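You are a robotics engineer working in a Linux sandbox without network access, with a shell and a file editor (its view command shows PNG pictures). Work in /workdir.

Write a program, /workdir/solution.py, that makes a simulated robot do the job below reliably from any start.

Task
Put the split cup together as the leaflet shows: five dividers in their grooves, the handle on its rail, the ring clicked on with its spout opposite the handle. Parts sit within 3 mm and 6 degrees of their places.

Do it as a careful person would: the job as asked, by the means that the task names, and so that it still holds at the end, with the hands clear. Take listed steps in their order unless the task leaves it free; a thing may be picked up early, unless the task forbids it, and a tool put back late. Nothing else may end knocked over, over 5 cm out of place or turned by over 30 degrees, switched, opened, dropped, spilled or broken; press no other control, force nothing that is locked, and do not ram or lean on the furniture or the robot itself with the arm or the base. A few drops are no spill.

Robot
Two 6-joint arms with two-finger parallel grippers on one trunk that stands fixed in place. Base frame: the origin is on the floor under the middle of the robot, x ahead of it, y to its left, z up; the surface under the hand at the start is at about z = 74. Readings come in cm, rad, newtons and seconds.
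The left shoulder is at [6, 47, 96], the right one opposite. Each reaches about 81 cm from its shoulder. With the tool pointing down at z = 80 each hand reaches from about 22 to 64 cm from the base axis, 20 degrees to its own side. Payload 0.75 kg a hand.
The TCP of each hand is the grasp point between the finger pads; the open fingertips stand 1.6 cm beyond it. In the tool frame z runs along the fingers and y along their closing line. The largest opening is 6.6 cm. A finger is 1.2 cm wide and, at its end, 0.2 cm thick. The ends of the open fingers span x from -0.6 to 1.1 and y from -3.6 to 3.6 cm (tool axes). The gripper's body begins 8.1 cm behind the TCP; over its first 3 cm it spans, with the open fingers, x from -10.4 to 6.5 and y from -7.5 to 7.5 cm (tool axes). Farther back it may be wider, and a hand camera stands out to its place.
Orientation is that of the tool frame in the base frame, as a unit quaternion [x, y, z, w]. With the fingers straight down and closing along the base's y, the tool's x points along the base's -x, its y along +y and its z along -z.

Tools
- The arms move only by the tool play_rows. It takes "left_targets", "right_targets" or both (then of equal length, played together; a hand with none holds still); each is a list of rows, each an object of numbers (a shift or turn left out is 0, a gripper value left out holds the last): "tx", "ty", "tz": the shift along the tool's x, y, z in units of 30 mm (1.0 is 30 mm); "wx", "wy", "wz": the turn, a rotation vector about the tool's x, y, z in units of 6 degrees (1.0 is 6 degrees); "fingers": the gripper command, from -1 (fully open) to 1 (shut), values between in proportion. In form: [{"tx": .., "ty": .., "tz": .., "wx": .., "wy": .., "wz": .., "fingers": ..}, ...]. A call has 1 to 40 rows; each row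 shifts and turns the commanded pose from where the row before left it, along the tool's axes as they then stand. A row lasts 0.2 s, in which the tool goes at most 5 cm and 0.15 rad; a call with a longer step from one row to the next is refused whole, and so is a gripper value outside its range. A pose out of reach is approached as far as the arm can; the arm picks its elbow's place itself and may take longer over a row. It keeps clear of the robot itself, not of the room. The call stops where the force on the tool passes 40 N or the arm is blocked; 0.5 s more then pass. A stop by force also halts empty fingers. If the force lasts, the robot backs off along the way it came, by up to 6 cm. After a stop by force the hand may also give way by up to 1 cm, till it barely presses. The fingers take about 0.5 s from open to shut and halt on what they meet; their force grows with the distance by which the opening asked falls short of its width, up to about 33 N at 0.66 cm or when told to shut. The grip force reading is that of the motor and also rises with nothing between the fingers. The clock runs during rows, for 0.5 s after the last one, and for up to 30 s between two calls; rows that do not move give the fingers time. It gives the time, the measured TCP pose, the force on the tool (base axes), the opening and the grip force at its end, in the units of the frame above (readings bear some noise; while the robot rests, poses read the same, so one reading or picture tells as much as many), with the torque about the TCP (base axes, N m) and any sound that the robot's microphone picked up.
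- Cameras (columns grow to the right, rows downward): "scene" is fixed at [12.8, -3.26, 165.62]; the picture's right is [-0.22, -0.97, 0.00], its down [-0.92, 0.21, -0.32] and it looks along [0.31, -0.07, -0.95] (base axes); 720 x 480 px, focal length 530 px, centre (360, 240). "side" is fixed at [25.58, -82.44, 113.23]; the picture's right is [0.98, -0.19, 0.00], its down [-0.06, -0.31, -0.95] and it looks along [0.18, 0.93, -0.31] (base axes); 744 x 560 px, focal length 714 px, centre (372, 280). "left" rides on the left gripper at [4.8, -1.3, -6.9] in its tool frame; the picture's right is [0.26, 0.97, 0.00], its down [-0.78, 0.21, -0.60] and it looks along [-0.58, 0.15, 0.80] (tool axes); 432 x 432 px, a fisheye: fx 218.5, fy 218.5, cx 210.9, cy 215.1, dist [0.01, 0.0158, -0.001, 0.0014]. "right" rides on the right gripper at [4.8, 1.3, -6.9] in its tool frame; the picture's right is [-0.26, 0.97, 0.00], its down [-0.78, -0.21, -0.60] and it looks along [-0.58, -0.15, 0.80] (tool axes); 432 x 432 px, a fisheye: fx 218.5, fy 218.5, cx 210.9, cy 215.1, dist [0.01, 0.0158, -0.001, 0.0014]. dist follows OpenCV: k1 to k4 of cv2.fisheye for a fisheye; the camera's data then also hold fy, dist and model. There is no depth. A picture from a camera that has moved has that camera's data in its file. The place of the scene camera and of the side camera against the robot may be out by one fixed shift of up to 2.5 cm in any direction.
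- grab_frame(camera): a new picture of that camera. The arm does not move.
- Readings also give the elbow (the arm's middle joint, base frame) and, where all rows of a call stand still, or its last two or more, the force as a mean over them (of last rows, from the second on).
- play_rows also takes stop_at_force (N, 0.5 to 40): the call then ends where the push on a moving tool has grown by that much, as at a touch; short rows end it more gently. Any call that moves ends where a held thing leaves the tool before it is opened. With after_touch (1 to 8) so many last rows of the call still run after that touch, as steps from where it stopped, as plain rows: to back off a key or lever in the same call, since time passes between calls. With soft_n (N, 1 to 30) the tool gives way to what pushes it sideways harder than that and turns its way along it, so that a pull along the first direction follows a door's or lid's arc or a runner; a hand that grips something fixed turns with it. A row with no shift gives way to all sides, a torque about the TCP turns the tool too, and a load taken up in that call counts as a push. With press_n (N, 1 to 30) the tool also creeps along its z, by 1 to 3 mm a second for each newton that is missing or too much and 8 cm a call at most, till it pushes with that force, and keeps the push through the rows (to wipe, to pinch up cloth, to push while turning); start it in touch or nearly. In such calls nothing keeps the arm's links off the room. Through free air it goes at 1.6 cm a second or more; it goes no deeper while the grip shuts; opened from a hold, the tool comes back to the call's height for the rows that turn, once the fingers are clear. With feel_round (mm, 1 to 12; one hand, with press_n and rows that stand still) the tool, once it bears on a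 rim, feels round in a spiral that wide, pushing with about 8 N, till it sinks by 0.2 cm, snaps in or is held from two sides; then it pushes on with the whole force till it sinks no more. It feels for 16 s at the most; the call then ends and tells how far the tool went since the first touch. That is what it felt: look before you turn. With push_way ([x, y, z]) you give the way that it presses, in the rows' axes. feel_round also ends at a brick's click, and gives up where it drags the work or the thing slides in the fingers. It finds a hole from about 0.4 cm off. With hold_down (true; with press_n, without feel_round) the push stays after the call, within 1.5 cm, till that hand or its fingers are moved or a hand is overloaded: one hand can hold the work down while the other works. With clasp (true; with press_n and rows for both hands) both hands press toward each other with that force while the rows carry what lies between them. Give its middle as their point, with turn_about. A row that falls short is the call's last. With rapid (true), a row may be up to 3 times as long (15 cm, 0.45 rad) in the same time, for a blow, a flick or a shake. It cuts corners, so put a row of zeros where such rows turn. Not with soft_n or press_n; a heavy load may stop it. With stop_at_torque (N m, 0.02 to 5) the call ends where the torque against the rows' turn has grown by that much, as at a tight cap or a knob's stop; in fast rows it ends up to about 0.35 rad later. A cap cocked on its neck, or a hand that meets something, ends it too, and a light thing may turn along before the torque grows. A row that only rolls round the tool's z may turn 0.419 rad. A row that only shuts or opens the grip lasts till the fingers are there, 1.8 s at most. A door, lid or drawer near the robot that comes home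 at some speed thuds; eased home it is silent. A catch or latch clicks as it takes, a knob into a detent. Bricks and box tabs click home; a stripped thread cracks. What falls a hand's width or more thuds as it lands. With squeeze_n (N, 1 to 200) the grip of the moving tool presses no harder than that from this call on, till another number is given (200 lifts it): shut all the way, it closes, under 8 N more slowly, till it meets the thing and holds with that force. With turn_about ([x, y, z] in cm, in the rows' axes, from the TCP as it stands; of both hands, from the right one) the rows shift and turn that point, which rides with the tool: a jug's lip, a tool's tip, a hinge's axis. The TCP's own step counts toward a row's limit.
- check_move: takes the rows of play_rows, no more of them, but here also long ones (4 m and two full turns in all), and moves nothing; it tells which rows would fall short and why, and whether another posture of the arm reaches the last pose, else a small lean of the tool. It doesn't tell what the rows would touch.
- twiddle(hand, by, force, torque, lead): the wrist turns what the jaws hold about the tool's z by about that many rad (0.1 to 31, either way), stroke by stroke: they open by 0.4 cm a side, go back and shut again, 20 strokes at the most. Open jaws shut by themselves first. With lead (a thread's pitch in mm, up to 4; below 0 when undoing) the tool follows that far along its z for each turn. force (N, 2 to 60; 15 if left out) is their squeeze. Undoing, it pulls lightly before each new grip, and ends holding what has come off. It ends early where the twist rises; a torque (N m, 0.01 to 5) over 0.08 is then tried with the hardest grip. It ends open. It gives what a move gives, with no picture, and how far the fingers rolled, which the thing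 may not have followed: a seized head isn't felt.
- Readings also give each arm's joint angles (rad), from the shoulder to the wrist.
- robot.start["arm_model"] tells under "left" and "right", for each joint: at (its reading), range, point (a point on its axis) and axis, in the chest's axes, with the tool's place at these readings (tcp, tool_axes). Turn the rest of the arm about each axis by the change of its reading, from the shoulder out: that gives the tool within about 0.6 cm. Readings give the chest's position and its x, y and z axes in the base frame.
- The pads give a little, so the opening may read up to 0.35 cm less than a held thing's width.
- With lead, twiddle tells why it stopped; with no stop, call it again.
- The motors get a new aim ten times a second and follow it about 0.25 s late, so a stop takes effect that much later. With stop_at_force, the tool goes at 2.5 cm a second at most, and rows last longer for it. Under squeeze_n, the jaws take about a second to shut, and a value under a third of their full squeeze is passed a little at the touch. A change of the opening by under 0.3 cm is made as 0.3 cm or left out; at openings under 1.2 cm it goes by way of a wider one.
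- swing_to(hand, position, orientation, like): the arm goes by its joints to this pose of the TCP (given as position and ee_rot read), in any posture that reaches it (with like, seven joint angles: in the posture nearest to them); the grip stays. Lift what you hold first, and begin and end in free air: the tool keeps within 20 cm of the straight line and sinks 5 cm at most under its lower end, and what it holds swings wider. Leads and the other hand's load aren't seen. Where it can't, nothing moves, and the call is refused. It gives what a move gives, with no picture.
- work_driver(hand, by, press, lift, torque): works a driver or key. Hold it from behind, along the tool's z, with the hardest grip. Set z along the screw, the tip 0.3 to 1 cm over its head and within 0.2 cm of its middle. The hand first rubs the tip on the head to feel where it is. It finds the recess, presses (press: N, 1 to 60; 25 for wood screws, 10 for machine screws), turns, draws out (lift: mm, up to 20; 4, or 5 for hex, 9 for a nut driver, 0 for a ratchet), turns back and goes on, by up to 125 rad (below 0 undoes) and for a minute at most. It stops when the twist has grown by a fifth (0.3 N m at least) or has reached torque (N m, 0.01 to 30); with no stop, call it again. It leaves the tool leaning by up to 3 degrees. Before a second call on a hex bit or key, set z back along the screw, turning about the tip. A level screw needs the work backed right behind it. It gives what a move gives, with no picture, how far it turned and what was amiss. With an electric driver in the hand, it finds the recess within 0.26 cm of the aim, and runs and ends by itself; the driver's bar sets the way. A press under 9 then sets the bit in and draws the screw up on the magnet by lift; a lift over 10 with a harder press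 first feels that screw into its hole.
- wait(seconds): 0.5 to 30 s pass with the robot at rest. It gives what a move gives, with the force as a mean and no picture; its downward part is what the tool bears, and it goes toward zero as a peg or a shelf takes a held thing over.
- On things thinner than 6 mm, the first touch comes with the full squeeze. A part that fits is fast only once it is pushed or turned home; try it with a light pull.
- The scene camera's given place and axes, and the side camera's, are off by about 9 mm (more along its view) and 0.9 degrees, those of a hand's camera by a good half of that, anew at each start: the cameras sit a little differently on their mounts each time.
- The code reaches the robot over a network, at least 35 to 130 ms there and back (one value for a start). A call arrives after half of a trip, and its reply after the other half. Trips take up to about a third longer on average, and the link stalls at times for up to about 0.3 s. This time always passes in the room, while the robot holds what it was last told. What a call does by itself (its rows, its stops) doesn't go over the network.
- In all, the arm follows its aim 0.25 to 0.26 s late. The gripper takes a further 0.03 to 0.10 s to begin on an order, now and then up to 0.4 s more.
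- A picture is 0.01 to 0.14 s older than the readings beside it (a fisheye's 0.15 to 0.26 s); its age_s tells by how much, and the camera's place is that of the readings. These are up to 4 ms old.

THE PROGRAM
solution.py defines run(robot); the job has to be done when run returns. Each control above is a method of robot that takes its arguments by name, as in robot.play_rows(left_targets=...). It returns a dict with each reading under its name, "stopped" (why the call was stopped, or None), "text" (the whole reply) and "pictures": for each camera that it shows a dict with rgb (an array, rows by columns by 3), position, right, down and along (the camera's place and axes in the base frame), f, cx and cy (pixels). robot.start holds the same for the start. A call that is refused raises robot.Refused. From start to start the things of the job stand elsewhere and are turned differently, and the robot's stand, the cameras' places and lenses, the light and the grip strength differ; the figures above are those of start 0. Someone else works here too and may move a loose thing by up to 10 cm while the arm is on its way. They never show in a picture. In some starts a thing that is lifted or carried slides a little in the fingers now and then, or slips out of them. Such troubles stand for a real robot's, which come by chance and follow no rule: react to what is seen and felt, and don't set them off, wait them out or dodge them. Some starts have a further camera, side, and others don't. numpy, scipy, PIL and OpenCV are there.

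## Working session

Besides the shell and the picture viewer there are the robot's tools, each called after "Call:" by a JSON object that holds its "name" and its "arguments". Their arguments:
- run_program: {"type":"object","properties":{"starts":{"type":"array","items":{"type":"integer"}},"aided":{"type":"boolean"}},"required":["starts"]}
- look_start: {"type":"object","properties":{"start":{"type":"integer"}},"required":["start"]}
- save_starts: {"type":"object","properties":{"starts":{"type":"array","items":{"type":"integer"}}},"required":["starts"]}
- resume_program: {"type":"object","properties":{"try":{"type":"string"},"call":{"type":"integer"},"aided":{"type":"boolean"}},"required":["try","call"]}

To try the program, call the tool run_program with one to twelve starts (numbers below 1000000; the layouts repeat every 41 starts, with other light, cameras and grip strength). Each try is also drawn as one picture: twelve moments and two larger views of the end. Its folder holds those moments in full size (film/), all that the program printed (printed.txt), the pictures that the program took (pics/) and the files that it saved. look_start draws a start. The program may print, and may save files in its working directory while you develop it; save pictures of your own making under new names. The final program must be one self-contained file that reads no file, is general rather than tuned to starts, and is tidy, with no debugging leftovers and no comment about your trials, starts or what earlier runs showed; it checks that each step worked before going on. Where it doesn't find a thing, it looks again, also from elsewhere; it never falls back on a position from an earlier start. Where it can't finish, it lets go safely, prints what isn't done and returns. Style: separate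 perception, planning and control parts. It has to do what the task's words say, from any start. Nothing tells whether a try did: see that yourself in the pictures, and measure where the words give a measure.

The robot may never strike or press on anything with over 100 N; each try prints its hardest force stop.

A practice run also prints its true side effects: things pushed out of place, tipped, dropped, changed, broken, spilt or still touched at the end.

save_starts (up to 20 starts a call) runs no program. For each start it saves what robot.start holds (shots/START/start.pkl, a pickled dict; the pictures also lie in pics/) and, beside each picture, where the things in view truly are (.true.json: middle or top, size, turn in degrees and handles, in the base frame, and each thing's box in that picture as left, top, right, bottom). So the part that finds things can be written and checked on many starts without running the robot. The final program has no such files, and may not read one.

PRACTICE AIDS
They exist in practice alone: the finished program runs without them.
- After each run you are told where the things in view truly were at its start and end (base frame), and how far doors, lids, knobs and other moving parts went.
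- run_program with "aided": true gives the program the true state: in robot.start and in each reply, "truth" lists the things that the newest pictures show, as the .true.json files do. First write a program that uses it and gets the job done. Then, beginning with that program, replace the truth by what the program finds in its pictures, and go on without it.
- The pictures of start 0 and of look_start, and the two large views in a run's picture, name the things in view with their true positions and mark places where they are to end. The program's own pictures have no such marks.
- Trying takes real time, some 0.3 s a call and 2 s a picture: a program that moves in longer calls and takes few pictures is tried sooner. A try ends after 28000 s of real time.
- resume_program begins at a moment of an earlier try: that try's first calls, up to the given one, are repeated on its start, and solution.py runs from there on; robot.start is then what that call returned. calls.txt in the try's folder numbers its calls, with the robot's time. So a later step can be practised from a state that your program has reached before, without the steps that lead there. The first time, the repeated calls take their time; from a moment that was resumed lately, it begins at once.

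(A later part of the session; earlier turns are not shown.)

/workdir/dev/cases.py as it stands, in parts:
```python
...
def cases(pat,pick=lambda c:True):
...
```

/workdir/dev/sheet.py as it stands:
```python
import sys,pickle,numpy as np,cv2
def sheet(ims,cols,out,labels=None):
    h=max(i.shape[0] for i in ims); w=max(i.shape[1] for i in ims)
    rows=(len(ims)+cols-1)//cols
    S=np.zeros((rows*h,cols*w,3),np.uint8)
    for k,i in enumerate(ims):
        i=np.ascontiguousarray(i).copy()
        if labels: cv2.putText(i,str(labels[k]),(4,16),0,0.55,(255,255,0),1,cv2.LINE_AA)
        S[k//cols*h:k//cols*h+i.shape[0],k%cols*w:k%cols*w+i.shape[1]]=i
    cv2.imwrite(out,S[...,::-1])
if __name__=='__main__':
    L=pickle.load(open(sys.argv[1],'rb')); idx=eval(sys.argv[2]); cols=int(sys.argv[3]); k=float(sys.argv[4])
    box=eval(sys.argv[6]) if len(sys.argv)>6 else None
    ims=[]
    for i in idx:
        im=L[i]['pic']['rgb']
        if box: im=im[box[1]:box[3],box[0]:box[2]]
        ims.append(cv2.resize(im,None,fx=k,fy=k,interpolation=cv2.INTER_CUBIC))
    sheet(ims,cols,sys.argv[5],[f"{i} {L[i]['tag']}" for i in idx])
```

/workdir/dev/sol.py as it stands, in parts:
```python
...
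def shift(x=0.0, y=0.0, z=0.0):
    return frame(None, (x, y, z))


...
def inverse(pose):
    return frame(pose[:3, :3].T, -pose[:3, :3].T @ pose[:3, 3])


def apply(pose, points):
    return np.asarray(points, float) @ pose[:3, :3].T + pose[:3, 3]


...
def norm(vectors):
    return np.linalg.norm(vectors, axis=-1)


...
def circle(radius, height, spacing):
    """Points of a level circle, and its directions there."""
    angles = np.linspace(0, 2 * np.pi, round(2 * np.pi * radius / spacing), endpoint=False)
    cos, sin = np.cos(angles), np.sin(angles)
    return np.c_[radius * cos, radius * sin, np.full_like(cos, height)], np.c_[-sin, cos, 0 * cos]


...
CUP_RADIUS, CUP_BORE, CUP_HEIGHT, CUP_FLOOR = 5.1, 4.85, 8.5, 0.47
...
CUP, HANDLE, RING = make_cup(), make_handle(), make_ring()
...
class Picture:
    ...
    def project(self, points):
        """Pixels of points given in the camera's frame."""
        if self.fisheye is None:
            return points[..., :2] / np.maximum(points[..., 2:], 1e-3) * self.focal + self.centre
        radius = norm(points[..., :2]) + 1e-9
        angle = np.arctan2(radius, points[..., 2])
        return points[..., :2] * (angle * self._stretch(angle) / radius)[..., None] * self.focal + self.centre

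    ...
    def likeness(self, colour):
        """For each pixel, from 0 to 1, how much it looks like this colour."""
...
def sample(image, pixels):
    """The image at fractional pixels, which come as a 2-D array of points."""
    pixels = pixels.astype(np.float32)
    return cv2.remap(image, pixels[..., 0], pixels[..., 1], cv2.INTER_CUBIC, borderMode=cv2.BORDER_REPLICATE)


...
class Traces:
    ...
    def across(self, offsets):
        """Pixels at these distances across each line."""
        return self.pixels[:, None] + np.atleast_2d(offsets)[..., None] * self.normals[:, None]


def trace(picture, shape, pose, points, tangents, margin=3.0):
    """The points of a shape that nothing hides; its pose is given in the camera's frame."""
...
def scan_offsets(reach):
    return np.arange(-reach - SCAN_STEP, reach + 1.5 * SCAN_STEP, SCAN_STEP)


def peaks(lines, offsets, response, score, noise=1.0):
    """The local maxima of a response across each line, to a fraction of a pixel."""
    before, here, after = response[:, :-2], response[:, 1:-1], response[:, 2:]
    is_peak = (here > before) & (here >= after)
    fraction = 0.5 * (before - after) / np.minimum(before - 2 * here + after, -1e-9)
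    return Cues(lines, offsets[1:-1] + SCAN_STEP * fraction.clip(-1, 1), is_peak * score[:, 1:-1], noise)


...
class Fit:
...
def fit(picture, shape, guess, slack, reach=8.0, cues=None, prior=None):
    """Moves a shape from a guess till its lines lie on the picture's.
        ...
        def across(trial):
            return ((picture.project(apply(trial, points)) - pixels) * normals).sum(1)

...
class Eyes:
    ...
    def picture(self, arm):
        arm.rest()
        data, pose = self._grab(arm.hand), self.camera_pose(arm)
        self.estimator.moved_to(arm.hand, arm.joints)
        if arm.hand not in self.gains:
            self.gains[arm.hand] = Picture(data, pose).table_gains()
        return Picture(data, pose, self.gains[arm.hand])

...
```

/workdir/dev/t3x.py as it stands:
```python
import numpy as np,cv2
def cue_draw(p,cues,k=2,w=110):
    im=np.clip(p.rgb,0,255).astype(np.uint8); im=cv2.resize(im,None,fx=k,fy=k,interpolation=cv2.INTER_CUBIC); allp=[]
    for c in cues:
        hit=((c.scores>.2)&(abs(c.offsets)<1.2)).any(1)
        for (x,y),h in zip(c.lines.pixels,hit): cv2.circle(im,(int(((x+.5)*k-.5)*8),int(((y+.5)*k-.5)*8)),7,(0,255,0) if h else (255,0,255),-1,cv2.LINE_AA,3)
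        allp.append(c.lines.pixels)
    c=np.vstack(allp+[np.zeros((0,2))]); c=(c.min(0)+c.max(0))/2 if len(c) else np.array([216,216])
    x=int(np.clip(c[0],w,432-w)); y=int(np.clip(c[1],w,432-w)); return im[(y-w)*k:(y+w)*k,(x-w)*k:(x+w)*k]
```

```bash
cd /workdir; sed -n 1,270p src/60*
```

```text
# ======================================================================================
# Handling things
# ======================================================================================

CLOSE_LOOK = 2.6        # height above a grasp of the last look


class Handler:
    """Looks for things, takes them, carries them and leaves them."""

    def __init__(self, robot):
        self.scene = Scene()
        self.estimator = Estimator([self.scene.cup] + self.scene.parts)
        self.eyes = Eyes(robot, self.scene, self.estimator)
        self.arms = {hand: Arm(robot, hand, self.estimator) for hand in SIDE}

    # ---- moving ----

    def travel(self, arm, goal, ignoring=(), floors=(SAFE_HEIGHT,)):
        points = swept_points(arm.gap, arm.load, arm.grip)
        poses = route(arm.hand, arm.aim, goal, points, self.scene.standing(*ignoring), floors)
        if poses is None:
            raise Trouble("there is no clear way for the %s arm" % arm.hand)
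        arm.glide(poses, 2.5 if arm.load else 3.5, eased=True)
        arm.take_stock()

    def park(self, arm):
        if norm((arm.aim - parking(arm.hand))[:3, 3]) > 6:
            self.travel(arm, parking(arm.hand))

    def use(self, hand):
        """The arm that works next; the other one makes way."""
        for other in self.arms.values():
            if other.hand != hand:
                self.park(other)
        return self.arms[hand]

    # ---- looking ----

    def calibrate(self, arm):
        arm.open_to(MAX_GAP)
        for view in [None, parking(arm.hand)] + [tool_at((30, y * -SIDE[arm.hand], 102), 0, 0) for y in (35, 25, 45)]:
            if view is not None:
                self.travel(arm, view)
            if self.eyes.calibrate(arm):
                return
        raise Trouble("the %s hand's camera doesn't show its fingers" % arm.hand)

    def overviews(self, skip):
        """Pictures of the table from the fixed cameras and then from the hands, leaving out the first few."""
        views = [(camera, None) for camera in self.eyes.fixed_cameras]
        views += [(hand, y * SIDE[hand]) for y in (-18, -2, -36) for hand in self.scene.free_hands]
        for camera, y in views[skip % len(views):]:
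            if y is None:
                for arm in self.arms.values():
                    self.park(arm)
                yield self.eyes.overview(camera)
            else:
                arm = self.use(camera)
                arm.open_to(MAX_GAP)
                self.travel(arm, tool_at((36, y, 104), 0, -25 * DEG))
                yield self.eyes.hand_overview(arm)

    def survey(self, things, skip=0):
        """Finds these things wherever they stand on the table."""
        for picture in self.overviews(skip):
            if self.scene.table is None:
                self.eyes.spot_furniture(picture)
            things = [thing for thing in things if not self.eyes.spot(picture, thing)]
            if not things:
                return
        raise Trouble("the %s can't be found" % things[0].name)

    def seek(self, lost):
        """Looks over the whole table anew, and for a lost thing from a further place each time."""
        lost.seen_close = False
        picture = next(self.overviews(0))
        for thing in self.scene.loose_things:
            self.eyes.spot(picture, thing)
        sought = self.scene.rack if lost.slot is not None else lost
        lost.times_lost += 1
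        if not lost.is_astray:
            self.survey([sought], skip=lost.times_lost - 1)

    def looks(self, arm):
        """Pictures from where a hand is, and then from higher up and aside."""
        yield self.eyes.picture(arm)
        for aside, up in ((2, 2), (-5, 5)):
            self.travel(arm, shift(z=up) @ arm.aim @ shift(y=aside * SIDE[arm.hand]))
            yield self.eyes.picture(arm)

    def find(self, arm, thing):
        """Measures a thing with a hand's camera; gives the picture."""
        for picture in self.looks(arm):
            if self.eyes.locate(arm, picture, thing):
                return picture
        raise Lost(thing)

    def view(self, thing, headings, ahead):
        """Takes a free hand's camera to look at a thing, along one of that hand's headings; gives the arm, or None."""
        target, obstacles = thing.pose[:3, 3] + thing.shape.high[2] / 2 * Z, self.scene.standing()
        poses = {hand: viewpoint(hand, self.estimator.mounts[hand], target, headings[hand], ahead, obstacles)
                 for hand in self.scene.free_hands}
        hand = min((hand for hand in poses if poses[hand] is not None), key=lambda h: effort(h, poses[h]), default=None)
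        if hand is None:
            return None
        arm = self.use(hand)
        arm.open_to(MAX_GAP)
        self.travel(arm, poses[hand])
        return arm

    def look_at(self, thing):
        arm = self.view(thing, {hand: bearing(hand, thing.pose[:3, 3]) for hand in SIDE}, 6 * DEG)
        if arm:
            self.find(arm, thing)

    def views_of_cup(self, detours):
        """Takes a free hand's camera to look along the cup's grooves, turned by each of these angles; gives the arms."""
        cup = self.scene.cup
        for detour in detours:
            heading = yaw_of(cup.pose) + detour * DEG
            arm = self.view(cup, dict.fromkeys(SIDE, heading + np.pi), 12 * DEG) \
                or self.view(cup, dict.fromkeys(SIDE, heading), 12 * DEG)
            if arm:
                yield arm

    def examine_cup(self, with_rail):
        """Makes sure of the line of the cup's grooves, and if asked, of the end at which its rail is."""
        cup = self.scene.cup
        votes = np.exp(-(wrap(2 * (CUP_YAWS - yaw_of(cup.pose))) / (24 * DEG)) ** 2)
        for arm in self.views_of_cup((0, 180, 50, 0, -50, 0, 120, -120, 0)):
            votes = 0.8 * votes + self.eyes.cup_votes(arm, self.find(arm, cup))
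            change = wrap(votes.argmax() * DEG - yaw_of(cup.pose))
            lead = lead_of(votes if with_rail else np.maximum(votes[:180], votes[180:]))
            note('examine', arm.hand, change / DEG, votes.max(), lead)  #D
            if abs(change) > 3 * DEG and (with_rail or lead > 1.2 or abs(change) < 170 * DEG):
                self.estimator.put(cup, cup.pose @ turn(Z, change), STANDING * [1, 1, 1, 1, 1, 0.3])
            if abs(wrap(2 * change)) < 8 * DEG and votes.max() > 2.2 and lead > 1.0:
                return
        raise Trouble("the cup's grooves can't be made out")

    # ---- taking and leaving ----

    def grip(self, thing, grasp):
        """Shuts a hand on a thing; gives the arm."""
        arm = self.use(grasp.hand)
        arm.open_to(grasp.opening if thing.seen_close else MAX_GAP)
        far_look = height = max(SAFE_HEIGHT + 3.5 - (thing.pose @ grasp.pose)[2, 3], 6)
        for _ in range(7):
            close = height == CLOSE_LOOK
            self.travel(arm, shift(z=height) @ thing.pose @ grasp.pose, self.scene.neighbours(thing) if close else ())
            if close:
                arm.settle(arm.aim, tolerance=0.25)
            self.find(arm, thing)
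            goal = thing.pose @ grasp.pose
            miss = norm((goal - arm.pose)[:2, 3]) + 3 * norm(to_twist(inverse(arm.pose) @ goal)[3:])
            note('approach', thing.name, arm.hand, height, miss)  #D
            if miss > 4 or joints_for(arm.hand, goal)[2] < 0.4:
                raise Trouble("the %s has to be taken another way" % thing.name)
            if close and miss < 0.6:
                break
            height = CLOSE_LOOK if miss < 2 else far_look
            arm.open_to(grasp.opening)
        else:
            raise Trouble("the hand doesn't come to rest over the " + thing.name)
        if not arm.descend([shift(z=CLOSE_LOOK - 0.4) @ goal, goal], 0.8):
            raise Trouble("the fingers landed on something")
        grip = inverse(arm.pose) @ thing.pose
        arm.open_to(0)
        note('shut', thing.name, arm.gap, arm.lag, to_twist(grip @ grasp.pose))  #D
        if not max(grasp.width - 0.4, EMPTY_GAP) < arm.gap < grasp.width + 0.4:
            arm.open_to(grasp.opening)
            raise Lost(thing, "wasn't between the fingers")
        slid = to_twist(grip @ grasp.pose) * [1, 0, 1, 0, 1, 0]
        arm.load, arm.grip = thing, from_twist(slid) @ inverse(grasp.pose)
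        thing.grasp, thing.at_cup = grasp, False
        return arm

    def take(self, thing, grasp):
        arm = self.grip(thing, grasp)
        if thing.slot is not None:
            self.draw_from_rack(arm)
        else:
            arm.lift(CARRY_HEIGHT)
        arm.take_stock()
        return arm

    def draw_from_rack(self, arm):
        """Lifts a divider leaning toward the rack's middle; leaning away, it would wedge and take the rack along."""
        divider = arm.load
        foot, inward = (arm.aim @ arm.grip)[:3, 3], -np.sign(divider.slot) * self.scene.rack.pose[:3, 1]
        level = upright(*foot, yaw_of(arm.aim @ arm.grip)) @ inverse(arm.grip)
        try:
            arm.glide([shift(z=height) @ about(foot + Z, turn(np.cross(Z, inward), lean * DEG)) @ level
                       for height, lean in ((0.1, 1.5), (1.0, 2.0), (2.8, 2.5))], 0.4)
            arm.lift(7.2, 1.5)
        finally:
            if arm.load:
                divider.slot = None

    def let_go(self, arm, opening, rise):
        if arm.load:
            arm.unload()
        arm.open_to(opening)
        arm.lift(rise)
        arm.take_stock()

    def set_down(self, arm, place):
        """Carries the held thing low over the table and stands it there."""
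        thing, opening = arm.load, arm.load.grasp.opening
        thing.at_cup = False
        self.eyes.measure_grip(arm, self.eyes.picture(arm))
        self.travel(arm, shift(z=CARRY_HEIGHT) @ place @ inverse(arm.grip), floors=TABLE + np.array([CARRY_HEIGHT, 7, 10.5]))
        self.eyes.measure_grip(arm, self.eyes.picture(arm))
        arm.descend([shift(z=height) @ place @ inverse(arm.grip) for height in (2.0, -0.2)], 0.4)
        note('set down', arm.lag, (arm.pose @ arm.grip)[2, 3])  #D
        if arm.lag > 1.6:
            self.scene.blocked.append((thing.shape, place))
            arm.lift(arm.lag + 2)
            arm.take_stock()
            raise Trouble("something is in the way of the " + thing.name)
        self.let_go(arm, opening, 4)
        self.estimator.put(thing, upright(*thing.pose[:2, 3], TABLE, yaw_of(thing.pose)), JUST_LEFT)

    def move_thing(self, thing, place, grasp):
        arm = self.take(thing, grasp)
        self.set_down(arm, place)
        self.find(arm, thing)

    def slide_rack(self, divider, grasp, distance):
        """Slides the rack along its length by one of its dividers."""
        arm, rack = self.grip(divider, grasp), self.scene.rack
        try:
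            arm.glide([shift(*distance * rack.pose[:3, 1]) @ arm.aim], 0.4, eased=True)
            self.scene.rack_slid += distance
        finally:
            if arm.load:
                self.let_go(arm, grasp.opening, 6)
        self.eyes.place_rack(rack.pose @ shift(y=distance))
        self.find(arm, divider)


# ======================================================================================
# The job
# ======================================================================================

def foot_miss(shape, pose, wanted):
    """How far the foot of a shape is from where it should be, along each axis."""
    foot = shape.corners[shape.corners[:, 2] < 0.01]
    if shape is HANDLE:
        foot = foot[foot[:, 0] < -1.5]
    return np.abs(apply(pose, foot) - apply(wanted, foot)).max(0)


class Job(Handler):
    """The leaflet's steps.  Each can be begun again after a trouble."""

    def prepare(self):
        for arm in self.arms.values():
            self.calibrate(arm)
            self.park(arm)
        self.survey(self.scene.loose_things)

    def stand_cup(self, forced=False):
        """Moves the cup if the arms reach it clearly better elsewhere; tells whether it did."""
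        plan = plan_cup_move(self.scene, forced)
        if plan:
            self.move_thing(self.scene.cup, *plan)
        return plan is not None
```

```bash
cd /workdir; sed -n 271,520p src/60*; cat dev/cases.py dev/h_log.py
```

```text
    def place_cup(self):
        for thing in (self.scene.ring, self.scene.handle, self.scene.dividers[0]):
            if not thing.seen_close:
                self.look_at(thing)
        self.examine_cup(with_rail=False)
        self.stand_cup()
        self.examine_cup(with_rail=True)

    def rearrange(self, part, seat):
        """Moves the cup or a part that can't be fitted as they stand; tells whether there was a way to."""
        if self.stand_cup():
            return True
        if part.grasp and not part.is_divider:
            self.put_down(self.arms[part.grasp.hand])
            return True
        move = None if part.is_divider else plan_part_move(self.scene, part, seat)
        if move:
            self.move_thing(part, *move)
            return True
        return bool(ways_to_take(self.scene, part, False, self.scene.cup)) and self.stand_cup(forced=True)

    def fetch(self, parts, seat):
        """Takes one of these parts so that it can be fitted; gives the arm and the seat."""
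        scene = self.scene
        if not scene.cup.seen_close:
            self.examine_cup(with_rail=True)
        if not (parts[0].is_divider or parts[0].seen_close):
            self.look_at(parts[0])
        for _ in range(4):
            plan = plan_fitting(scene, parts, seat)
            if plan:
                part, seat, grasp = plan
                if not part.grasp:
                    self.take(part, grasp)
                return self.use(grasp.hand), seat
            if not self.rearrange(parts[0], seat):
                break
        raise Trouble("the %s can't be brought to the cup" % parts[0].name)

    # ---- leading a part into the cup ----

    def observe_fitting(self, arm, after_carrying=False):
        """Measures the cup and the held part; gives the part's pose in the cup's frame."""
        cup = self.scene.cup
        for picture in self.looks(arm):
            if self.eyes.measure_grip(arm, picture) or not after_carrying:
                break
        else:
            raise Misfit("the %s can't be made out in the fingers" % arm.load.name)
        covered = arm.load is self.scene.ring and (inverse(cup.pose) @ arm.load.pose)[2, 3] < CUP_HEIGHT + 2.3
        if not self.eyes.locate(arm, picture, cup, search=not covered) and not covered:
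            raise Lost(cup)
        return inverse(cup.pose) @ arm.pose @ arm.grip

    def tool_for(self, arm, pose):
        """The tool's pose that brings the held part to this pose in the cup's frame."""
        goal = self.scene.cup.pose @ pose @ inverse(arm.grip)
        if joints_for(arm.hand, goal)[2] < 0.3:
            raise Trouble("the cup is out of the %s arm's reach" % arm.hand)
        return goal

    def hover(self, arm, pose, tolerance):
        """Brings the held part to rest over the cup, within a tolerance along the cup's axes."""
        for rise in (2.8, 0.7):
            self.travel(arm, shift(z=rise) @ self.tool_for(arm, pose))
            self.observe_fitting(arm, after_carrying=rise > 1)
        for attempt in range(6):
            goal = self.tool_for(arm, pose)
            if norm((goal - arm.aim)[:2, 3]) > 1.5:
                self.travel(arm, shift(z=2.5) @ goal)
            arm.settle(goal)
            miss = foot_miss(arm.load.shape, self.observe_fitting(arm), pose)
            note('hover', miss)  #D
            if (miss < np.array(tolerance) * (1 + 0.2 * attempt)).all():
                return
        raise Misfit("the %s doesn't come to rest over its place" % arm.load.name)

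    def feed(self, arm, poses, speed):
        arm.glide([self.tool_for(arm, pose) for pose in poses], speed)

    def lead(self, arm, poses, tolerance, corrections=0):
        """Leads the held part slowly through these poses in the cup; tells whether it got to the last one."""
        self.feed(arm, poses, 0.25)
        for left in range(corrections, -1, -1):
            now = self.observe_fitting(arm)
            miss = foot_miss(arm.load.shape, now, poses[-1])
            note('led' if corrections else 'entered', arm.lag, to_twist(inverse(poses[-1]) @ now), miss)  #D
            if (miss < tolerance).all() or not left or miss.max() > 0.8:
                break
            arm.take_stock(0.7)
            self.feed(arm, poses[-1:], 0.25)
        return (miss < tolerance).all()

    def enter(self, arm, seat, over, leaning, inside):
        """Leads the held part a little way into the cup, again if it doesn't go in; gives its pose there.

        over, leaning, inside: how closely it has to keep to its way at these three stages.
        """
        arm.load.at_cup = True
        for _ in range(4):
            way = [seat @ pose for pose in entry_way(arm.load.shape, inverse(arm.grip))]
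            self.hover(arm, way[0], over)
            if self.lead(arm, way[1:3], leaning, corrections=2) and self.lead(arm, way[3:], inside) or arm.has_clicked:
                return way[-1]
            self.withdraw(arm)
        raise Misfit("the %s doesn't go in" % arm.load.name)

    def confirm_seat(self, arm, part, seat):
        """Looks whether a part is on this seat, and if so takes it as fitted."""
        for picture in self.looks(arm):
            part.seat = seat
            if part is self.scene.ring or self.eyes.locate(arm, picture, self.scene.cup):
                if self.eyes.is_seated(arm, picture, part):
                    return True
            part.seat = None
        return False

    def leave_seated(self, arm, seat, opening, rise):
        """Lets go of a part in the cup and makes sure that it stays on its seat."""
        part = arm.load
        self.let_go(arm, opening, rise)
        if not self.confirm_seat(arm, part, seat):
            raise Lost(part, "isn't on its seat")

    def has_dropped_in(self, part, seat):
        """Looks from several sides whether a part that was lost has come to rest on its seat."""
        return any(self.confirm_seat(arm, part, seat) for arm in self.views_of_cup((0, 50)))

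    # ---- the steps ----

    def fit_divider(self, groove):
        dividers, seat = self.scene.loose_dividers(groove[0]), divider_seat(*groove)
        for divider in dividers:
            if divider.is_astray:
                if self.has_dropped_in(divider, seat):
                    return
                raise DeadEnd("a %s has fallen where the fingers can't take it" % divider.name)
        move = len(self.scene.free_hands) == 2 and plan_rack_move(self.scene)
        if move:
            self.slide_rack(*move)
        arm, seat = self.fetch(dividers, seat)
        entered = self.enter(arm, seat, (0.2, 0.12, 0.5), (0.22, 0.16, 0.3), (0.6, 0.3, 0.7))
        fingertips = apply(inverse(arm.grip), FINGERTIP)[2] + seat[2, 3]
        self.feed(arm, [entered, shift(z=5.2) @ seat, shift(z=max(0.3, CUP_HEIGHT - 1.1 - fingertips)) @ seat], 0.5)
        note('down', arm.lag)  #D
        self.leave_seated(arm, seat, 0.9, 3)

    def fit_handle(self):
        handle = self.scene.handle
        if handle.at_cup and not handle.grasp and self.has_dropped_in(handle, HANDLE_SEAT):
            return
        arm, seat = self.fetch([handle], HANDLE_SEAT)
        entered = self.enter(arm, seat, (0.15, 0.07, 0.5), (0.3, 0.15, 0.35), (0.3, 0.3, 0.8))
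        self.feed(arm, [entered, shift(z=-0.2) @ seat], 0.5)
        note('down', arm.lag)  #D
        if arm.lag > 0.5:
            arm.press(8, 1.6)
        self.leave_seated(arm, seat, 3.2, 5)

    @property
    def clicked_arm(self):
        return next((arm for arm in self.arms.values() if arm.has_clicked), None)

    def fit_ring(self):
        if self.clicked_arm:
            return
        arm, seat = self.fetch([self.scene.ring], RING_SEAT)
        self.enter(arm, seat, (0.12, 0.2, 0.5), (0.3, 0.35, 0.5), (0.4, 0.6, 0.8))
        for force in (26, 30, 30):
            arm.press(force, 2.4)
            if arm.has_clicked:
                return
        raise Misfit("the ring doesn't click on")

    def leave_ring(self):
        self.let_go(self.clicked_arm, 2.6, 3)
        if not self.confirm_seat(self.clicked_arm, self.scene.ring, RING_SEAT):
            raise DeadEnd("the ring has clicked, but isn't seen on its seat")

    def finish(self):
        for arm in self.arms.values():
            self.park(arm)

    # ---- carrying on after troubles ----

    def withdraw(self, arm):
        """Lifts a hand, and what it holds, clear of the work."""
        lowest = apply(arm.pose, swept_points(arm.gap, arm.load, arm.grip))[:, 2].min()
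        if lowest < SAFE_HEIGHT and not (arm.load and not arm.load.grasp.for_fitting):
            arm.lift(SAFE_HEIGHT - lowest)
            arm.take_stock()

    def put_down(self, arm):
        self.eyes.measure_grip(arm, self.eyes.picture(arm))
        place = plan_set_down(self.scene, arm.load)
        if place is None:
            raise Trouble("there is no free place for the " + arm.load.name)
        self.set_down(arm, place)

    def recover(self, trouble, again):
        if self.clicked_arm:        # lifting the ring would now lift the whole cup
            return
        for arm in self.arms.values():
            self.withdraw(arm)
            take_anew = arm.load and isinstance(trouble, Misfit) and not arm.load.is_divider
            if take_anew or (arm.load and not arm.load.grasp.for_fitting):
                self.put_down(arm)
        if isinstance(trouble, Lost):
            self.seek(trouble.thing)
        elif isinstance(trouble, Misfit) and again:
            self.stand_cup(forced=True)

    def persist(self, step):
        trouble = None
        for attempt in range(6):
            try:
                if trouble:
                    self.recover(trouble, again=attempt > 1)
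                return step()
            except Trouble as new_trouble:
                trouble = new_trouble
                note('TROUBLE', trouble)  #D
                print('trouble:', trouble)  #D
        raise DeadEnd(trouble)

    def assemble(self):
        dividers = [functools.partial(self.fit_divider, groove) for groove in GROOVES]
        for step in [self.prepare, self.place_cup, *dividers, self.fit_handle, self.fit_ring, self.leave_ring, self.finish]:
            self.persist(step)

    def give_up(self):
        """Leaves what is held on the table and takes the hands away, as far as that can be done."""
        for arm in self.arms.values():
            for step in (self.withdraw, self.put_down, self.park):
                if arm.load or step != self.put_down:
                    with contextlib.suppress(Trouble):
                        step(arm)


def run(robot):
    job = Job(robot)
    try:
        job.assemble()
        print("The split cup is put together.")
    except DeadEnd as reason:
        for arm in job.arms.values(): job.eyes.picture(arm)  #D
        job.give_up()
        job.eyes.overview("scene")  #D
        missing = [part.name for part in job.scene.parts if part.seat is None]
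        print("Stopped because %s.  Not fitted: %s." % (reason, ", ".join(missing) or "nothing"))
import pickle,glob,sys
from sol import *
from t3x import cue_draw
from sheet import sheet
SH=dict(CUP=CUP,HANDLE=HANDLE,RING=RING,RACK=RACK,LEAFLET=LEAFLET,**DIVIDERS)
shp=lambda k:SH[k] if isinstance(k,str) else make_fingers(k)
def cases(pat,pick=lambda c:True):
    for d in sorted(glob.glob('/workdir/runs/'+pat)):
        try: start,REC,C=pickle.load(open(d+'/rec.pkl','rb'))
        except Exception: continue
        for c in C:
            c['run']=d.split('/')[-1]
            if not pick(c): continue
            (h,data),=REC[c['rec']][1]['pictures'].items()
            p=Picture(data,c['pose'],c['gains'][h]); p.blockers=[(shp(k),P) for k,P in c['blockers']]
            s=shp(c['shape']); parts=[(shp(k),P) for k,P in c['fitted']]
            cues=functools.partial(cup_cues,empty_grooves=c['empty'],parts=parts) if s is CUP else (lambda p,po,r,s=s:outline_cues(p,s,po,r))
            yield c,p,s,cues
import pickle,traceback,os,time
LOG=open('log.txt','w'); STATE=dict(n=0,calls=0,t=0,truth={}); REC=[]; MOVES=[]; CASES=[]
def _fmt(a):
    if isinstance(a,Fit): return f'[sup {a.support:.2f} n {a.count}]'
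    if isinstance(a,np.ndarray) and a.shape==(4,4): return '(%.2f %.2f %.2f yaw %.1f lean %.1f)'%(*a[:3,3],yaw_of(a)/DEG,lean_of(a)/DEG)
    if isinstance(a,np.ndarray) and a.shape==(6,): return '<%.2f %.2f %.2f | %.1f %.1f %.1f>'%(*a[:3],*a[3:]/DEG)
    if isinstance(a,np.ndarray): return str(a.round(2).tolist())
    if isinstance(a,(float,np.floating)): return f'{a:.2f}'
    if isinstance(a,(tuple,list)): return ' '.join(map(_fmt,a))
    return str(a)
def note(*a,picture=None,thing=None,eyes=None):
    tag=''
    if picture is not None:
        f=[x for x in a if isinstance(x,Fit)][0]; STATE['n']+=1; tag=f" #{STATE['n']}"; k=2
        cues=cup_cues(picture,f.pose,2.,eyes.scene.empty_grooves,eyes.scene.fitted) if thing is eyes.scene.cup else outline_cues(picture,thing.shape,f.pose,2.)
        im=cv2.resize(np.clip(picture.rgb,0,255).astype(np.uint8),None,fx=k,fy=k,interpolation=cv2.INTER_CUBIC)
        for c in cues:
            hit=((c.scores>.2)&(abs(c.offsets)<1.2)).any(1)
            for (x,y),h in zip(c.lines.pixels,hit): cv2.circle(im,(int(((x+.5)*k-.5)*8),int(((y+.5)*k-.5)*8)),7,(0,255,0) if h else (255,0,255),-1,cv2.LINE_AA,3)
        names={id(CUP):'CUP',id(HANDLE):'HANDLE',id(RING):'RING',id(RACK):'RACK',id(LEAFLET):'LEAFLET',**{id(v):k for k,v in DIVIDERS.items()}}
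        key=lambda s:names.get(id(s)) or round(2*abs(s.corners[0,1]),1)
        CASES.append(dict(n=STATE['n'],kind=a[0],rec=max(i for i,r in enumerate(REC) if r[0]=='grab_frame'),gains=dict(eyes.gains),pose=picture.pose,blockers=[(key(s),p) for s,p in picture.blockers],shape=key(thing.shape),fit=f.pose,support=f.support,empty=eyes.scene.empty_grooves,fitted=[(key(s),p) for s,p in eyes.scene.fitted]))
        cv2.imwrite(f"v{STATE['n']:03d}.jpg",im[...,::-1],[1,88])
    LOG.write(f"c{STATE['calls']} "+_fmt(a)+tag+'\n'); LOG.flush()
def heard(r,arm):
    MOVES.append((STATE['calls'],arm.hand,arm.goal,arm.ways,joints_for(arm.hand,arm.command),arm.joints,arm.gap,arm.load and arm.load.name))
    keys=[k for k in r if 'sound' in k or 'hear' in k or 'micro' in k]
    if keys or r['stopped']: note('REPLY',r['stopped'],{k:r[k] for k in keys},arm.gap)
    elif any(w in r['text'] for w in ('click','thud','sound')): note('TEXT',r['text'][-300:])
class Recorder:
    def __init__(s,robot): s.robot=robot; s.start=robot.start; s.Refused=robot.Refused
    def __getattr__(s,name):
        def call(**kw):
            STATE['calls']+=1; r=getattr(s.robot,name)(**kw); STATE['t']=r.get('t',STATE['t'])
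            REC.append((name,dict({k:v for k,v in r.items() if k!='pictures' or name=='grab_frame'},kw=kw)))
            if name=='grab_frame' and r.get('truth'):
                for t in r['truth']:
                    key=t['name']; v=(*t['centre'],t['yaw'],t['tilt'],*t['foot_top_z']); old=STATE['truth'].setdefault(key,[])
                    if v not in old and 'leaflet' not in key:
                        if old and 'divider' not in key or old and STATE['calls']>9: note('   TRUTH',key,str(v))
                        old.append(v)
            return r
        return call
_run=run
def run(robot):
    t=time.process_time()
    try: _run(Recorder(robot))
    except Exception: print(traceback.format_exc()[-900:])
    print('calls',STATE['calls'],'t',STATE['t'],'cpu',round(time.process_time()-t))
    pickle.dump(({k:v for k,v in robot.start.items()},REC,CASES),open('rec.pkl','wb')); pickle.dump(MOVES,open('moves.pkl','wb'))
```

```bash
cd /workdir; ls runs | tail -40 | tr '\n' ' '; du -sh runs; df -h /workdir | tail -1; cat dev/survey.py; cat dev/lg.sh; cd dev; ./lg.sh 030_start430971 0 90 "TRUTH.*divider"
```

```text
025_start16 025_start4 025_start7 027_start1003 027_start200017 027_start2048 027_start257 027_start314159 027_start38 027_start39 027_start5555 027_start555555 027_start700001 027_start77777 027_start999998 028_start17 029_start12303 029_start13683 029_start1678 029_start20509 029_start2063 029_start314159 029_start3180 029_start32811 029_start397 029_start41017 029_start5055 029_start9131 030_start102627 030_start13683 030_start143670 030_start184712 030_start20542 030_start225756 030_start266801 030_start307843 030_start348885 030_start389928 030_start430971 030_start61584 8.7G	runs
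/dev/vda        252G   11G   71G  13% /
import pickle,glob,sys,sol
from sol import *
np.set_printoptions(precision=2,suppress=True,linewidth=170)
LOG=[]; sol.note=lambda *a,**k:LOG.append(a)
class R:
    def grab_frame(s,camera): return s.reply
seen=set()
for d in sorted(glob.glob('/workdir/runs/'+sys.argv[1])):
    st=d.split('start')[1]
    if st in seen: continue
    seen.add(st)
    start,REC,C=pickle.load(open(d+'/rec.pkl','rb')); r=R(); r.start=start
    r.reply=[x for n,x in REC if n=='grab_frame' and 'scene' in x['pictures']][0]; T={t['name']:t for t in start['truth']+r.reply['truth']}
    sc=Scene(); e=Eyes(r,sc,Estimator([sc.cup]+sc.parts)); p=e.overview('scene'); e.spot_furniture(p); out=[]
    for t,k in ((sc.cup,'split cup'),(sc.rack,'blue divider'),(sc.ring,'spout ring'),(sc.handle,'cup handle')):
        LOG.clear(); ok=e.spot(p,t)
        s=LOG[-1][1:3] if t is sc.rack else (round(LOG[-1][2].support,2),LOG[-1][2].count)
        out.append(f"{t.name} {s} "+(f"{norm(t.pose[:2,3]-T[k]['centre'][:2]):.1f} {wrap(yaw_of(t.pose)-T[k]['yaw']*DEG)/DEG:.0f}" if ok else 'MISSED'))
    print(st,' | '.join(out))
#!/bin/bash
# lg.sh run from to [exclude]
awk -v a=$2 -v b=$3 '{c=substr($1,2)+0; if(c>=a&&c<=b) print}' /workdir/runs/$1/log.txt | grep -v "${4:-zzzz}" | cut -c1-135
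c3 mount left [sup 0.94 n 150]
c7 mount right [sup 0.98 n 170]
c9 spot cup [sup 0.99 n 207] (48.19 -16.31 74.02 yaw -45.0 lean 0.2)
c9 rack 0.78 0.75 (34.50 15.50 74.00 yaw -105.0 lean 0.0)
c9 spot ring [sup 0.18 n 38] (63.06 -29.47 74.02 yaw -131.1 lean 0.0)
c9 spot handle [sup 0.95 n 62] (31.21 -6.41 73.92 yaw 108.6 lean 0.1)
c10 spot ring [sup 0.79 n 158] (36.88 -41.44 74.14 yaw 15.3 lean 0.7)
c13 locate ring [sup 0.95 n 318] #1
c16 locate handle [sup 0.88 n 91] #2
c20 rack 0.73 0.70 (31.75 14.75 74.00 yaw -102.0 lean 0.0)
c20 locate blue divider [sup 0.83 n 60] #3
c24 locate cup [sup 0.87 n 200] #4
c24 examine right 0.11 3.77 2.23
c24 cup plan (44.00 -18.00 74.00 yaw 0.0 lean 0.0) right 0.32 3.99 4.49
c27 locate cup [sup 0.87 n 227] #5
c27 examine right -1.33 3.48 1.45
c31 locate blue divider [sup 0.93 n 90] #6
c31 approach blue divider right 6.50 0.78
c35 rack 0.77 0.77 (31.50 14.50 74.00 yaw -105.0 lean 0.0)
c35 locate blue divider [sup 0.69 n 74] #7
c35 approach blue divider right 2.60 0.03
c37 shut blue divider 0.11 0.02 <-0.05 -0.06 0.11 | 0.2 -0.2 0.5>
c42 grip blue divider [sup 0.76 n 79] (3.39 -0.02 6.08 yaw 0.1 lean 149.9) #8
c42 locate cup [sup 0.89 n 187] #9
c45 grip blue divider [sup 0.75 n 78] (3.34 -0.03 6.08 yaw 0.1 lean 150.2) #10
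c45 locate cup [sup 0.84 n 176] #11
c49 grip blue divider [sup 0.78 n 81] (3.31 -0.03 6.07 yaw 0.1 lean 150.4) #12
c49 locate cup [sup 0.86 n 181] #13
c49 hover [0.02, 0.03, 0.08]
c52 grip blue divider [sup 0.73 n 72] (3.28 -0.04 6.06 yaw 0.0 lean 150.7) #14
c52 locate cup [sup 0.82 n 176] #15
c52 led -0.00 <-0.01 -0.06 0.01 | -0.3 0.4 0.4> [0.02, 0.09, 0.05]
c55    TRUTH split cup (45.7, -17.3, 78.2, -42.0, 0, 74.0, 82.5)
c55 grip blue divider [sup 0.78 n 66] (3.26 -0.04 5.99 yaw 0.1 lean 150.2) #16
c55 locate cup [sup 0.56 n 129] #17
c55 entered -0.03 <0.05 0.04 -0.01 | -0.5 -0.1 1.6> [0.06, 0.17, 0.02]
c56 down 0.14
c60    TRUTH split cup (45.8, -17.2, 78.2, -43.0, 0, 74.0, 82.5)
c60 locate cup [sup 0.58 n 156] #18
c60 seated blue divider [sup 1.00 n 28] <0.00 -0.02 -0.00 | 0.0 -0.0 0.0>
c64 rack 0.61 0.61 (31.75 14.75 74.00 yaw -105.0 lean 0.0)
c64 locate yellow divider [sup 0.62 n 50] #19
c64 approach yellow divider right 6.50 0.37
c69 rack 0.61 0.61 (31.75 14.50 74.00 yaw -105.0 lean 0.0)
c69 locate yellow divider [sup 0.70 n 70] #20
c69 approach yellow divider right 2.60 0.16
c71 shut yellow divider 0.11 0.09 <0.20 -0.12 0.14 | 0.1 0.2 0.4>
c76 grip yellow divider [sup 0.77 n 79] (4.34 -0.01 5.20 yaw 0.5 lean 141.4) #21
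c76 locate cup [sup 0.87 n 178] #22
c79 grip yellow divider [sup 0.73 n 75] (4.33 -0.01 5.17 yaw 0.5 lean 141.5) #23
c79 locate cup [sup 0.85 n 190] #24
c85 grip yellow divider [sup 0.64 n 65] (4.31 -0.01 5.18 yaw 0.5 lean 141.8) #25
c85 locate cup [sup 0.79 n 184] #26
c85 hover [0.08, 0.01, 0.13]
c88 grip yellow divider [sup 0.67 n 66] (4.34 -0.00 5.18 yaw 0.5 lean 141.6) #27
c88 locate cup [sup 0.64 n 155] #28
c88 led -0.09 <0.24 0.09 -0.16 | 0.3 -0.2 0.4> [0.27, 0.12, 0.14]
```

View /workdir/runs/030_start430971/v018.jpg

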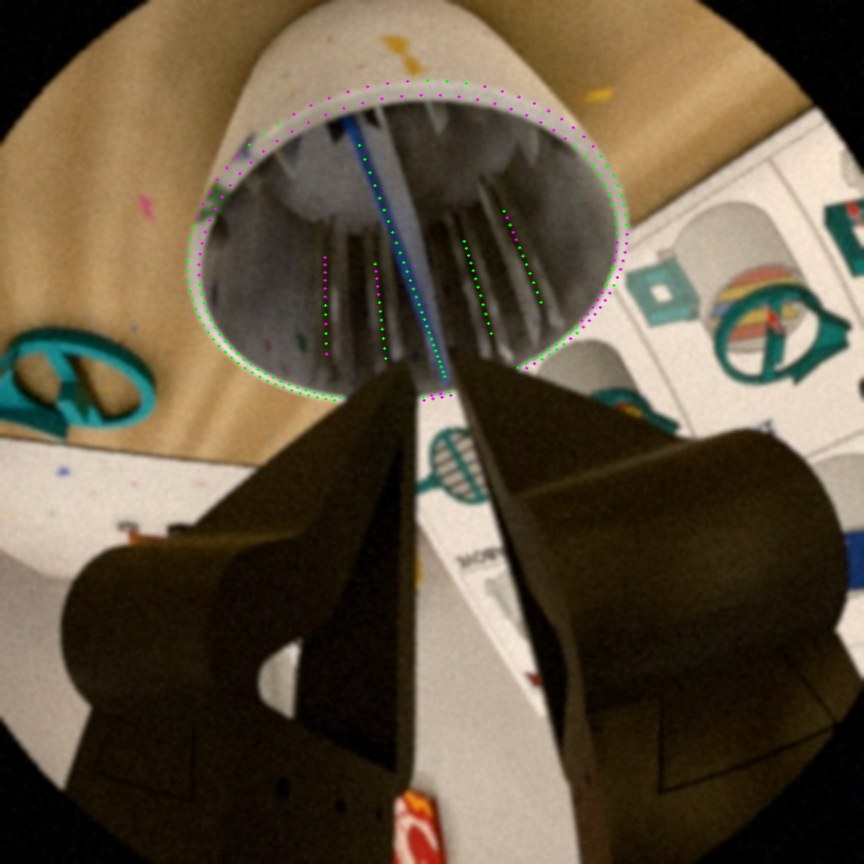

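```bash
cd /workdir/dev; cat > rimt.py <<'EOF'
import sys,sol,time
from cases import *
np.set_printoptions(precision=2,suppress=True,linewidth=170)
old=sol.rim_cues
def make(w_white,near_noise):
    def rim_cues(picture, pose, reach):
        offsets, pale, found = scan_offsets(reach), picture.likeness("pale"), []
        camera = inverse(pose)[:3, 3]
        outer, inner = circle(CUP_RADIUS, CUP_HEIGHT, 0.3), circle(CUP_BORE, CUP_HEIGHT, 0.3)
        before_wall = ((camera - outer[0]) * outer[0] * [1, 1, 0]).sum(1) > 0
        for (points, tangents), chosen, outward, noise in ((outer, ~before_wall, 1.01, 1), (outer, before_wall, 1.01, near_noise), (inner, slice(None), 0.99, 1)):
            if not len(points[chosen]): continue
            lines = trace(picture, CUP, pose, points[chosen], tangents[chosen])
            if len(lines):
                away = picture.project(apply(pose, lines.points * [outward, outward, 1])) - lines.pixels
                lines.normals *= np.sign((away * lines.normals).sum(1))[:, None]
                drop = sample(pale, lines.across(offsets - 0.6)) - sample(pale, lines.across(offsets + 0.6))
                on_rim = sample(picture.likeness("rim"), lines.across(offsets - 1.2))
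                if outward < 1:
                    on_rim = np.maximum(on_rim, w_white * sample(picture.likeness("white"), lines.across(offsets - 1.2)))
                found.append(peaks(lines, offsets, drop, on_rim * drop.clip(0) / (np.abs(drop) + 10), noise))
        return found
    return rim_cues
V={'old':old,'w.7n1':make(.7,1),'w.7n1.5':make(.7,1.5),'w1n1.5':make(1,1.5)}
rng=np.random.default_rng(0)
pat,every=sys.argv[1],int(sys.argv[2])
res={k:[] for k in V}; bad={k:[] for k in V}; tags=[]
for c,p,s,cues in cases(pat,lambda c:c['shape']=='CUP' and (c['support']<0.68 or c['n']%every==0)):
    tags.append((c['run'],c['n'],c['support']))
    a=rng.uniform(0,6.3); d=rng.uniform(1.5,8); wrong=c['fit']@shift(d*np.cos(a),d*np.sin(a))
    for k,f in V.items():
        sol.rim_cues=f
        r=fit(p,CUP,c['fit'],[.3,.3,.2,.02,.02,.03],6,cues)
        res[k].append((r.support,r.count,norm(apply(r.pose,CUP.pivot)-apply(c['fit'],CUP.pivot))))
        r=fit(p,CUP,wrong,[1,1,1,.06,.06,.15],12,cues)
        if norm(apply(r.pose,CUP.pivot)-apply(c['fit'],CUP.pivot))>.5 and r.count>=25 and c['support']>.45: bad[k].append(r.support)
pickle.dump((tags,res,bad),open('rimt.pkl','wb'))
for k in V:
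    r=np.array(res[k]); print(k,len(r),'support pct',np.percentile(r[:,0],[2,5,10,25,50,90]),'move',np.percentile(r[:,2],[50,90,98]),'wrong',len(bad[k]),np.percentile(bad[k],[50,90,97,100]))
for i,t in enumerate(tags):
    if t[2]<.6: print(t[0],t[1],round(t[2],2),[tuple(np.round(res[k][i],2).tolist()) for k in V])
EOF
time python3 rimt.py '030*' 10
```

```text
Traceback (most recent call last):
  File "/workdir/dev/rimt.py", line 33, in <module>
    r=fit(p,CUP,c['fit'],[.3,.3,.2,.02,.02,.03],6,cues)
  File "/workdir/dev/sol.py", line 721, in fit
    result = Fit(pose, information, float(np.average(hits, weights=noise ** -2)), int(hits.sum()))
                                                                   ~~~~~~^^~~~
ValueError: Integers to negative integer powers are not allowed.

real	0m26.442s
user	0m24.950s
sys	0m0.338s
```

```bash
cd /workdir/dev; sed -i 's/(np.abs(drop) + 10), noise))/(np.abs(drop) + 10), float(noise)))/' rimt.py; time python3 rimt.py '030*' 10
```

```text
old 111 support pct [0.47 0.49 0.55 0.62 0.77 0.95] move [0.01 0.08 0.12] wrong 27 [0.13 0.21 0.31 0.41]
w.7n1 111 support pct [0.53 0.56 0.65 0.7  0.79 0.95] move [0.01 0.1  0.13] wrong 32 [0.14 0.21 0.28 0.43]
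w.7n1.5 111 support pct [0.55 0.57 0.65 0.75 0.84 0.95] move [0.01 0.1  0.13] wrong 32 [0.14 0.23 0.31 0.5 ]
w1n1.5 111 support pct [0.55 0.59 0.67 0.74 0.84 0.95] move [0.02 0.11 0.21] wrong 32 [0.15 0.24 0.34 0.51]
030_start102627 104 0.58 [(0.67, 98.0, 0.07), (0.67, 98.0, 0.07), (0.67, 98.0, 0.07), (0.67, 98.0, 0.07)]
030_start13683 118 0.58 [(0.65, 103.0, 0.11), (0.66, 105.0, 0.1), (0.66, 105.0, 0.1), (0.65, 103.0, 0.11)]
030_start143670 7 0.54 [(0.58, 69.0, 0.06), (0.63, 75.0, 0.07), (0.7, 75.0, 0.06), (0.69, 74.0, 0.06)]
030_start143670 103 0.44 [(0.55, 87.0, 0.28), (0.55, 87.0, 0.28), (0.55, 87.0, 0.28), (0.55, 86.0, 0.28)]
030_start184712 100 0.59 [(0.58, 115.0, 0.01), (0.65, 122.0, 0.01), (0.65, 122.0, 0.01), (0.67, 125.0, 0.01)]
030_start184712 102 0.51 [(0.51, 98.0, 0.03), (0.51, 98.0, 0.03), (0.51, 98.0, 0.03), (0.51, 98.0, 0.03)]
030_start20542 106 0.59 [(0.59, 108.0, 0.01), (0.65, 115.0, 0.01), (0.65, 115.0, 0.01), (0.65, 115.0, 0.01)]
030_start20542 108 0.55 [(0.54, 102.0, 0.01), (0.56, 103.0, 0.01), (0.56, 103.0, 0.01), (0.56, 103.0, 0.02)]
030_start20542 110 0.45 [(0.41, 82.0, 0.12), (0.41, 82.0, 0.12), (0.41, 82.0, 0.12), (0.41, 82.0, 0.12)]
030_start348885 107 0.57 [(0.65, 92.0, 0.05), (0.65, 92.0, 0.05), (0.65, 92.0, 0.05), (0.65, 92.0, 0.05)]
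030_start389928 94 0.58 [(0.58, 103.0, 0.02), (0.58, 103.0, 0.02), (0.58, 103.0, 0.02), (0.58, 103.0, 0.02)]
030_start430971 17 0.56 [(0.55, 127.0, 0.01), (0.65, 143.0, 0.1), (0.7, 143.0, 0.1), (0.7, 144.0, 0.1)]
030_start430971 18 0.58 [(0.58, 156.0, 0.0), (0.69, 181.0, 0.08), (0.75, 180.0, 0.08), (0.75, 181.0, 0.08)]
030_start430971 32 0.48 [(0.47, 118.0, 0.05), (0.66, 156.0, 0.05), (0.72, 157.0, 0.05), (0.73, 158.0, 0.05)]
030_start430971 45 0.55 [(0.56, 139.0, 0.09), (0.7, 169.0, 0.09), (0.76, 170.0, 0.09), (0.75, 170.0, 0.1)]
030_start430971 47 0.49 [(0.48, 116.0, 0.01), (0.69, 165.0, 0.12), (0.74, 165.0, 0.12), (0.74, 165.0, 0.12)]
030_start430971 62 0.57 [(0.59, 135.0, 0.02), (0.71, 164.0, 0.12), (0.75, 165.0, 0.12), (0.75, 164.0, 0.12)]
030_start430971 74 0.57 [(0.58, 143.0, 0.01), (0.73, 174.0, 0.01), (0.77, 173.0, 0.01), (0.77, 173.0, 0.01)]
030_start430971 76 0.58 [(0.6, 145.0, 0.12), (0.73, 172.0, 0.13), (0.77, 172.0, 0.13), (0.77, 174.0, 0.13)]
030_start430971 78 0.46 [(0.47, 113.0, 0.01), (0.64, 151.0, 0.13), (0.71, 153.0, 0.13), (0.71, 153.0, 0.13)]
030_start430971 88 0.57 [(0.59, 143.0, 0.12), (0.71, 167.0, 0.14), (0.76, 171.0, 0.13), (0.76, 169.0, 0.14)]
030_start430971 90 0.49 [(0.46, 108.0, 0.02), (0.56, 127.0, 0.04), (0.61, 127.0, 0.02), (0.6, 126.0, 0.02)]
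030_start430971 100 0.59 [(0.59, 144.0, 0.0), (0.71, 171.0, 0.01), (0.77, 171.0, 0.01), (0.75, 169.0, 0.01)]
030_start430971 102 0.56 [(0.6, 139.0, 0.07), (0.71, 164.0, 0.12), (0.74, 163.0, 0.12), (0.74, 163.0, 0.12)]
030_start430971 104 0.46 [(0.47, 107.0, 0.02), (0.53, 120.0, 0.04), (0.56, 119.0, 0.05), (0.71, 155.0, 0.27)]
030_start61584 9 0.49 [(0.49, 94.0, 0.08), (0.69, 121.0, 0.01), (0.78, 121.0, 0.01), (0.78, 121.0, 0.01)]
030_start61584 112 0.55 [(0.55, 86.0, 0.09), (0.55, 86.0, 0.09), (0.55, 86.0, 0.09), (0.55, 86.0, 0.09)]
real	2m29.941s
user	2m11.390s
sys	0m0.559s
```

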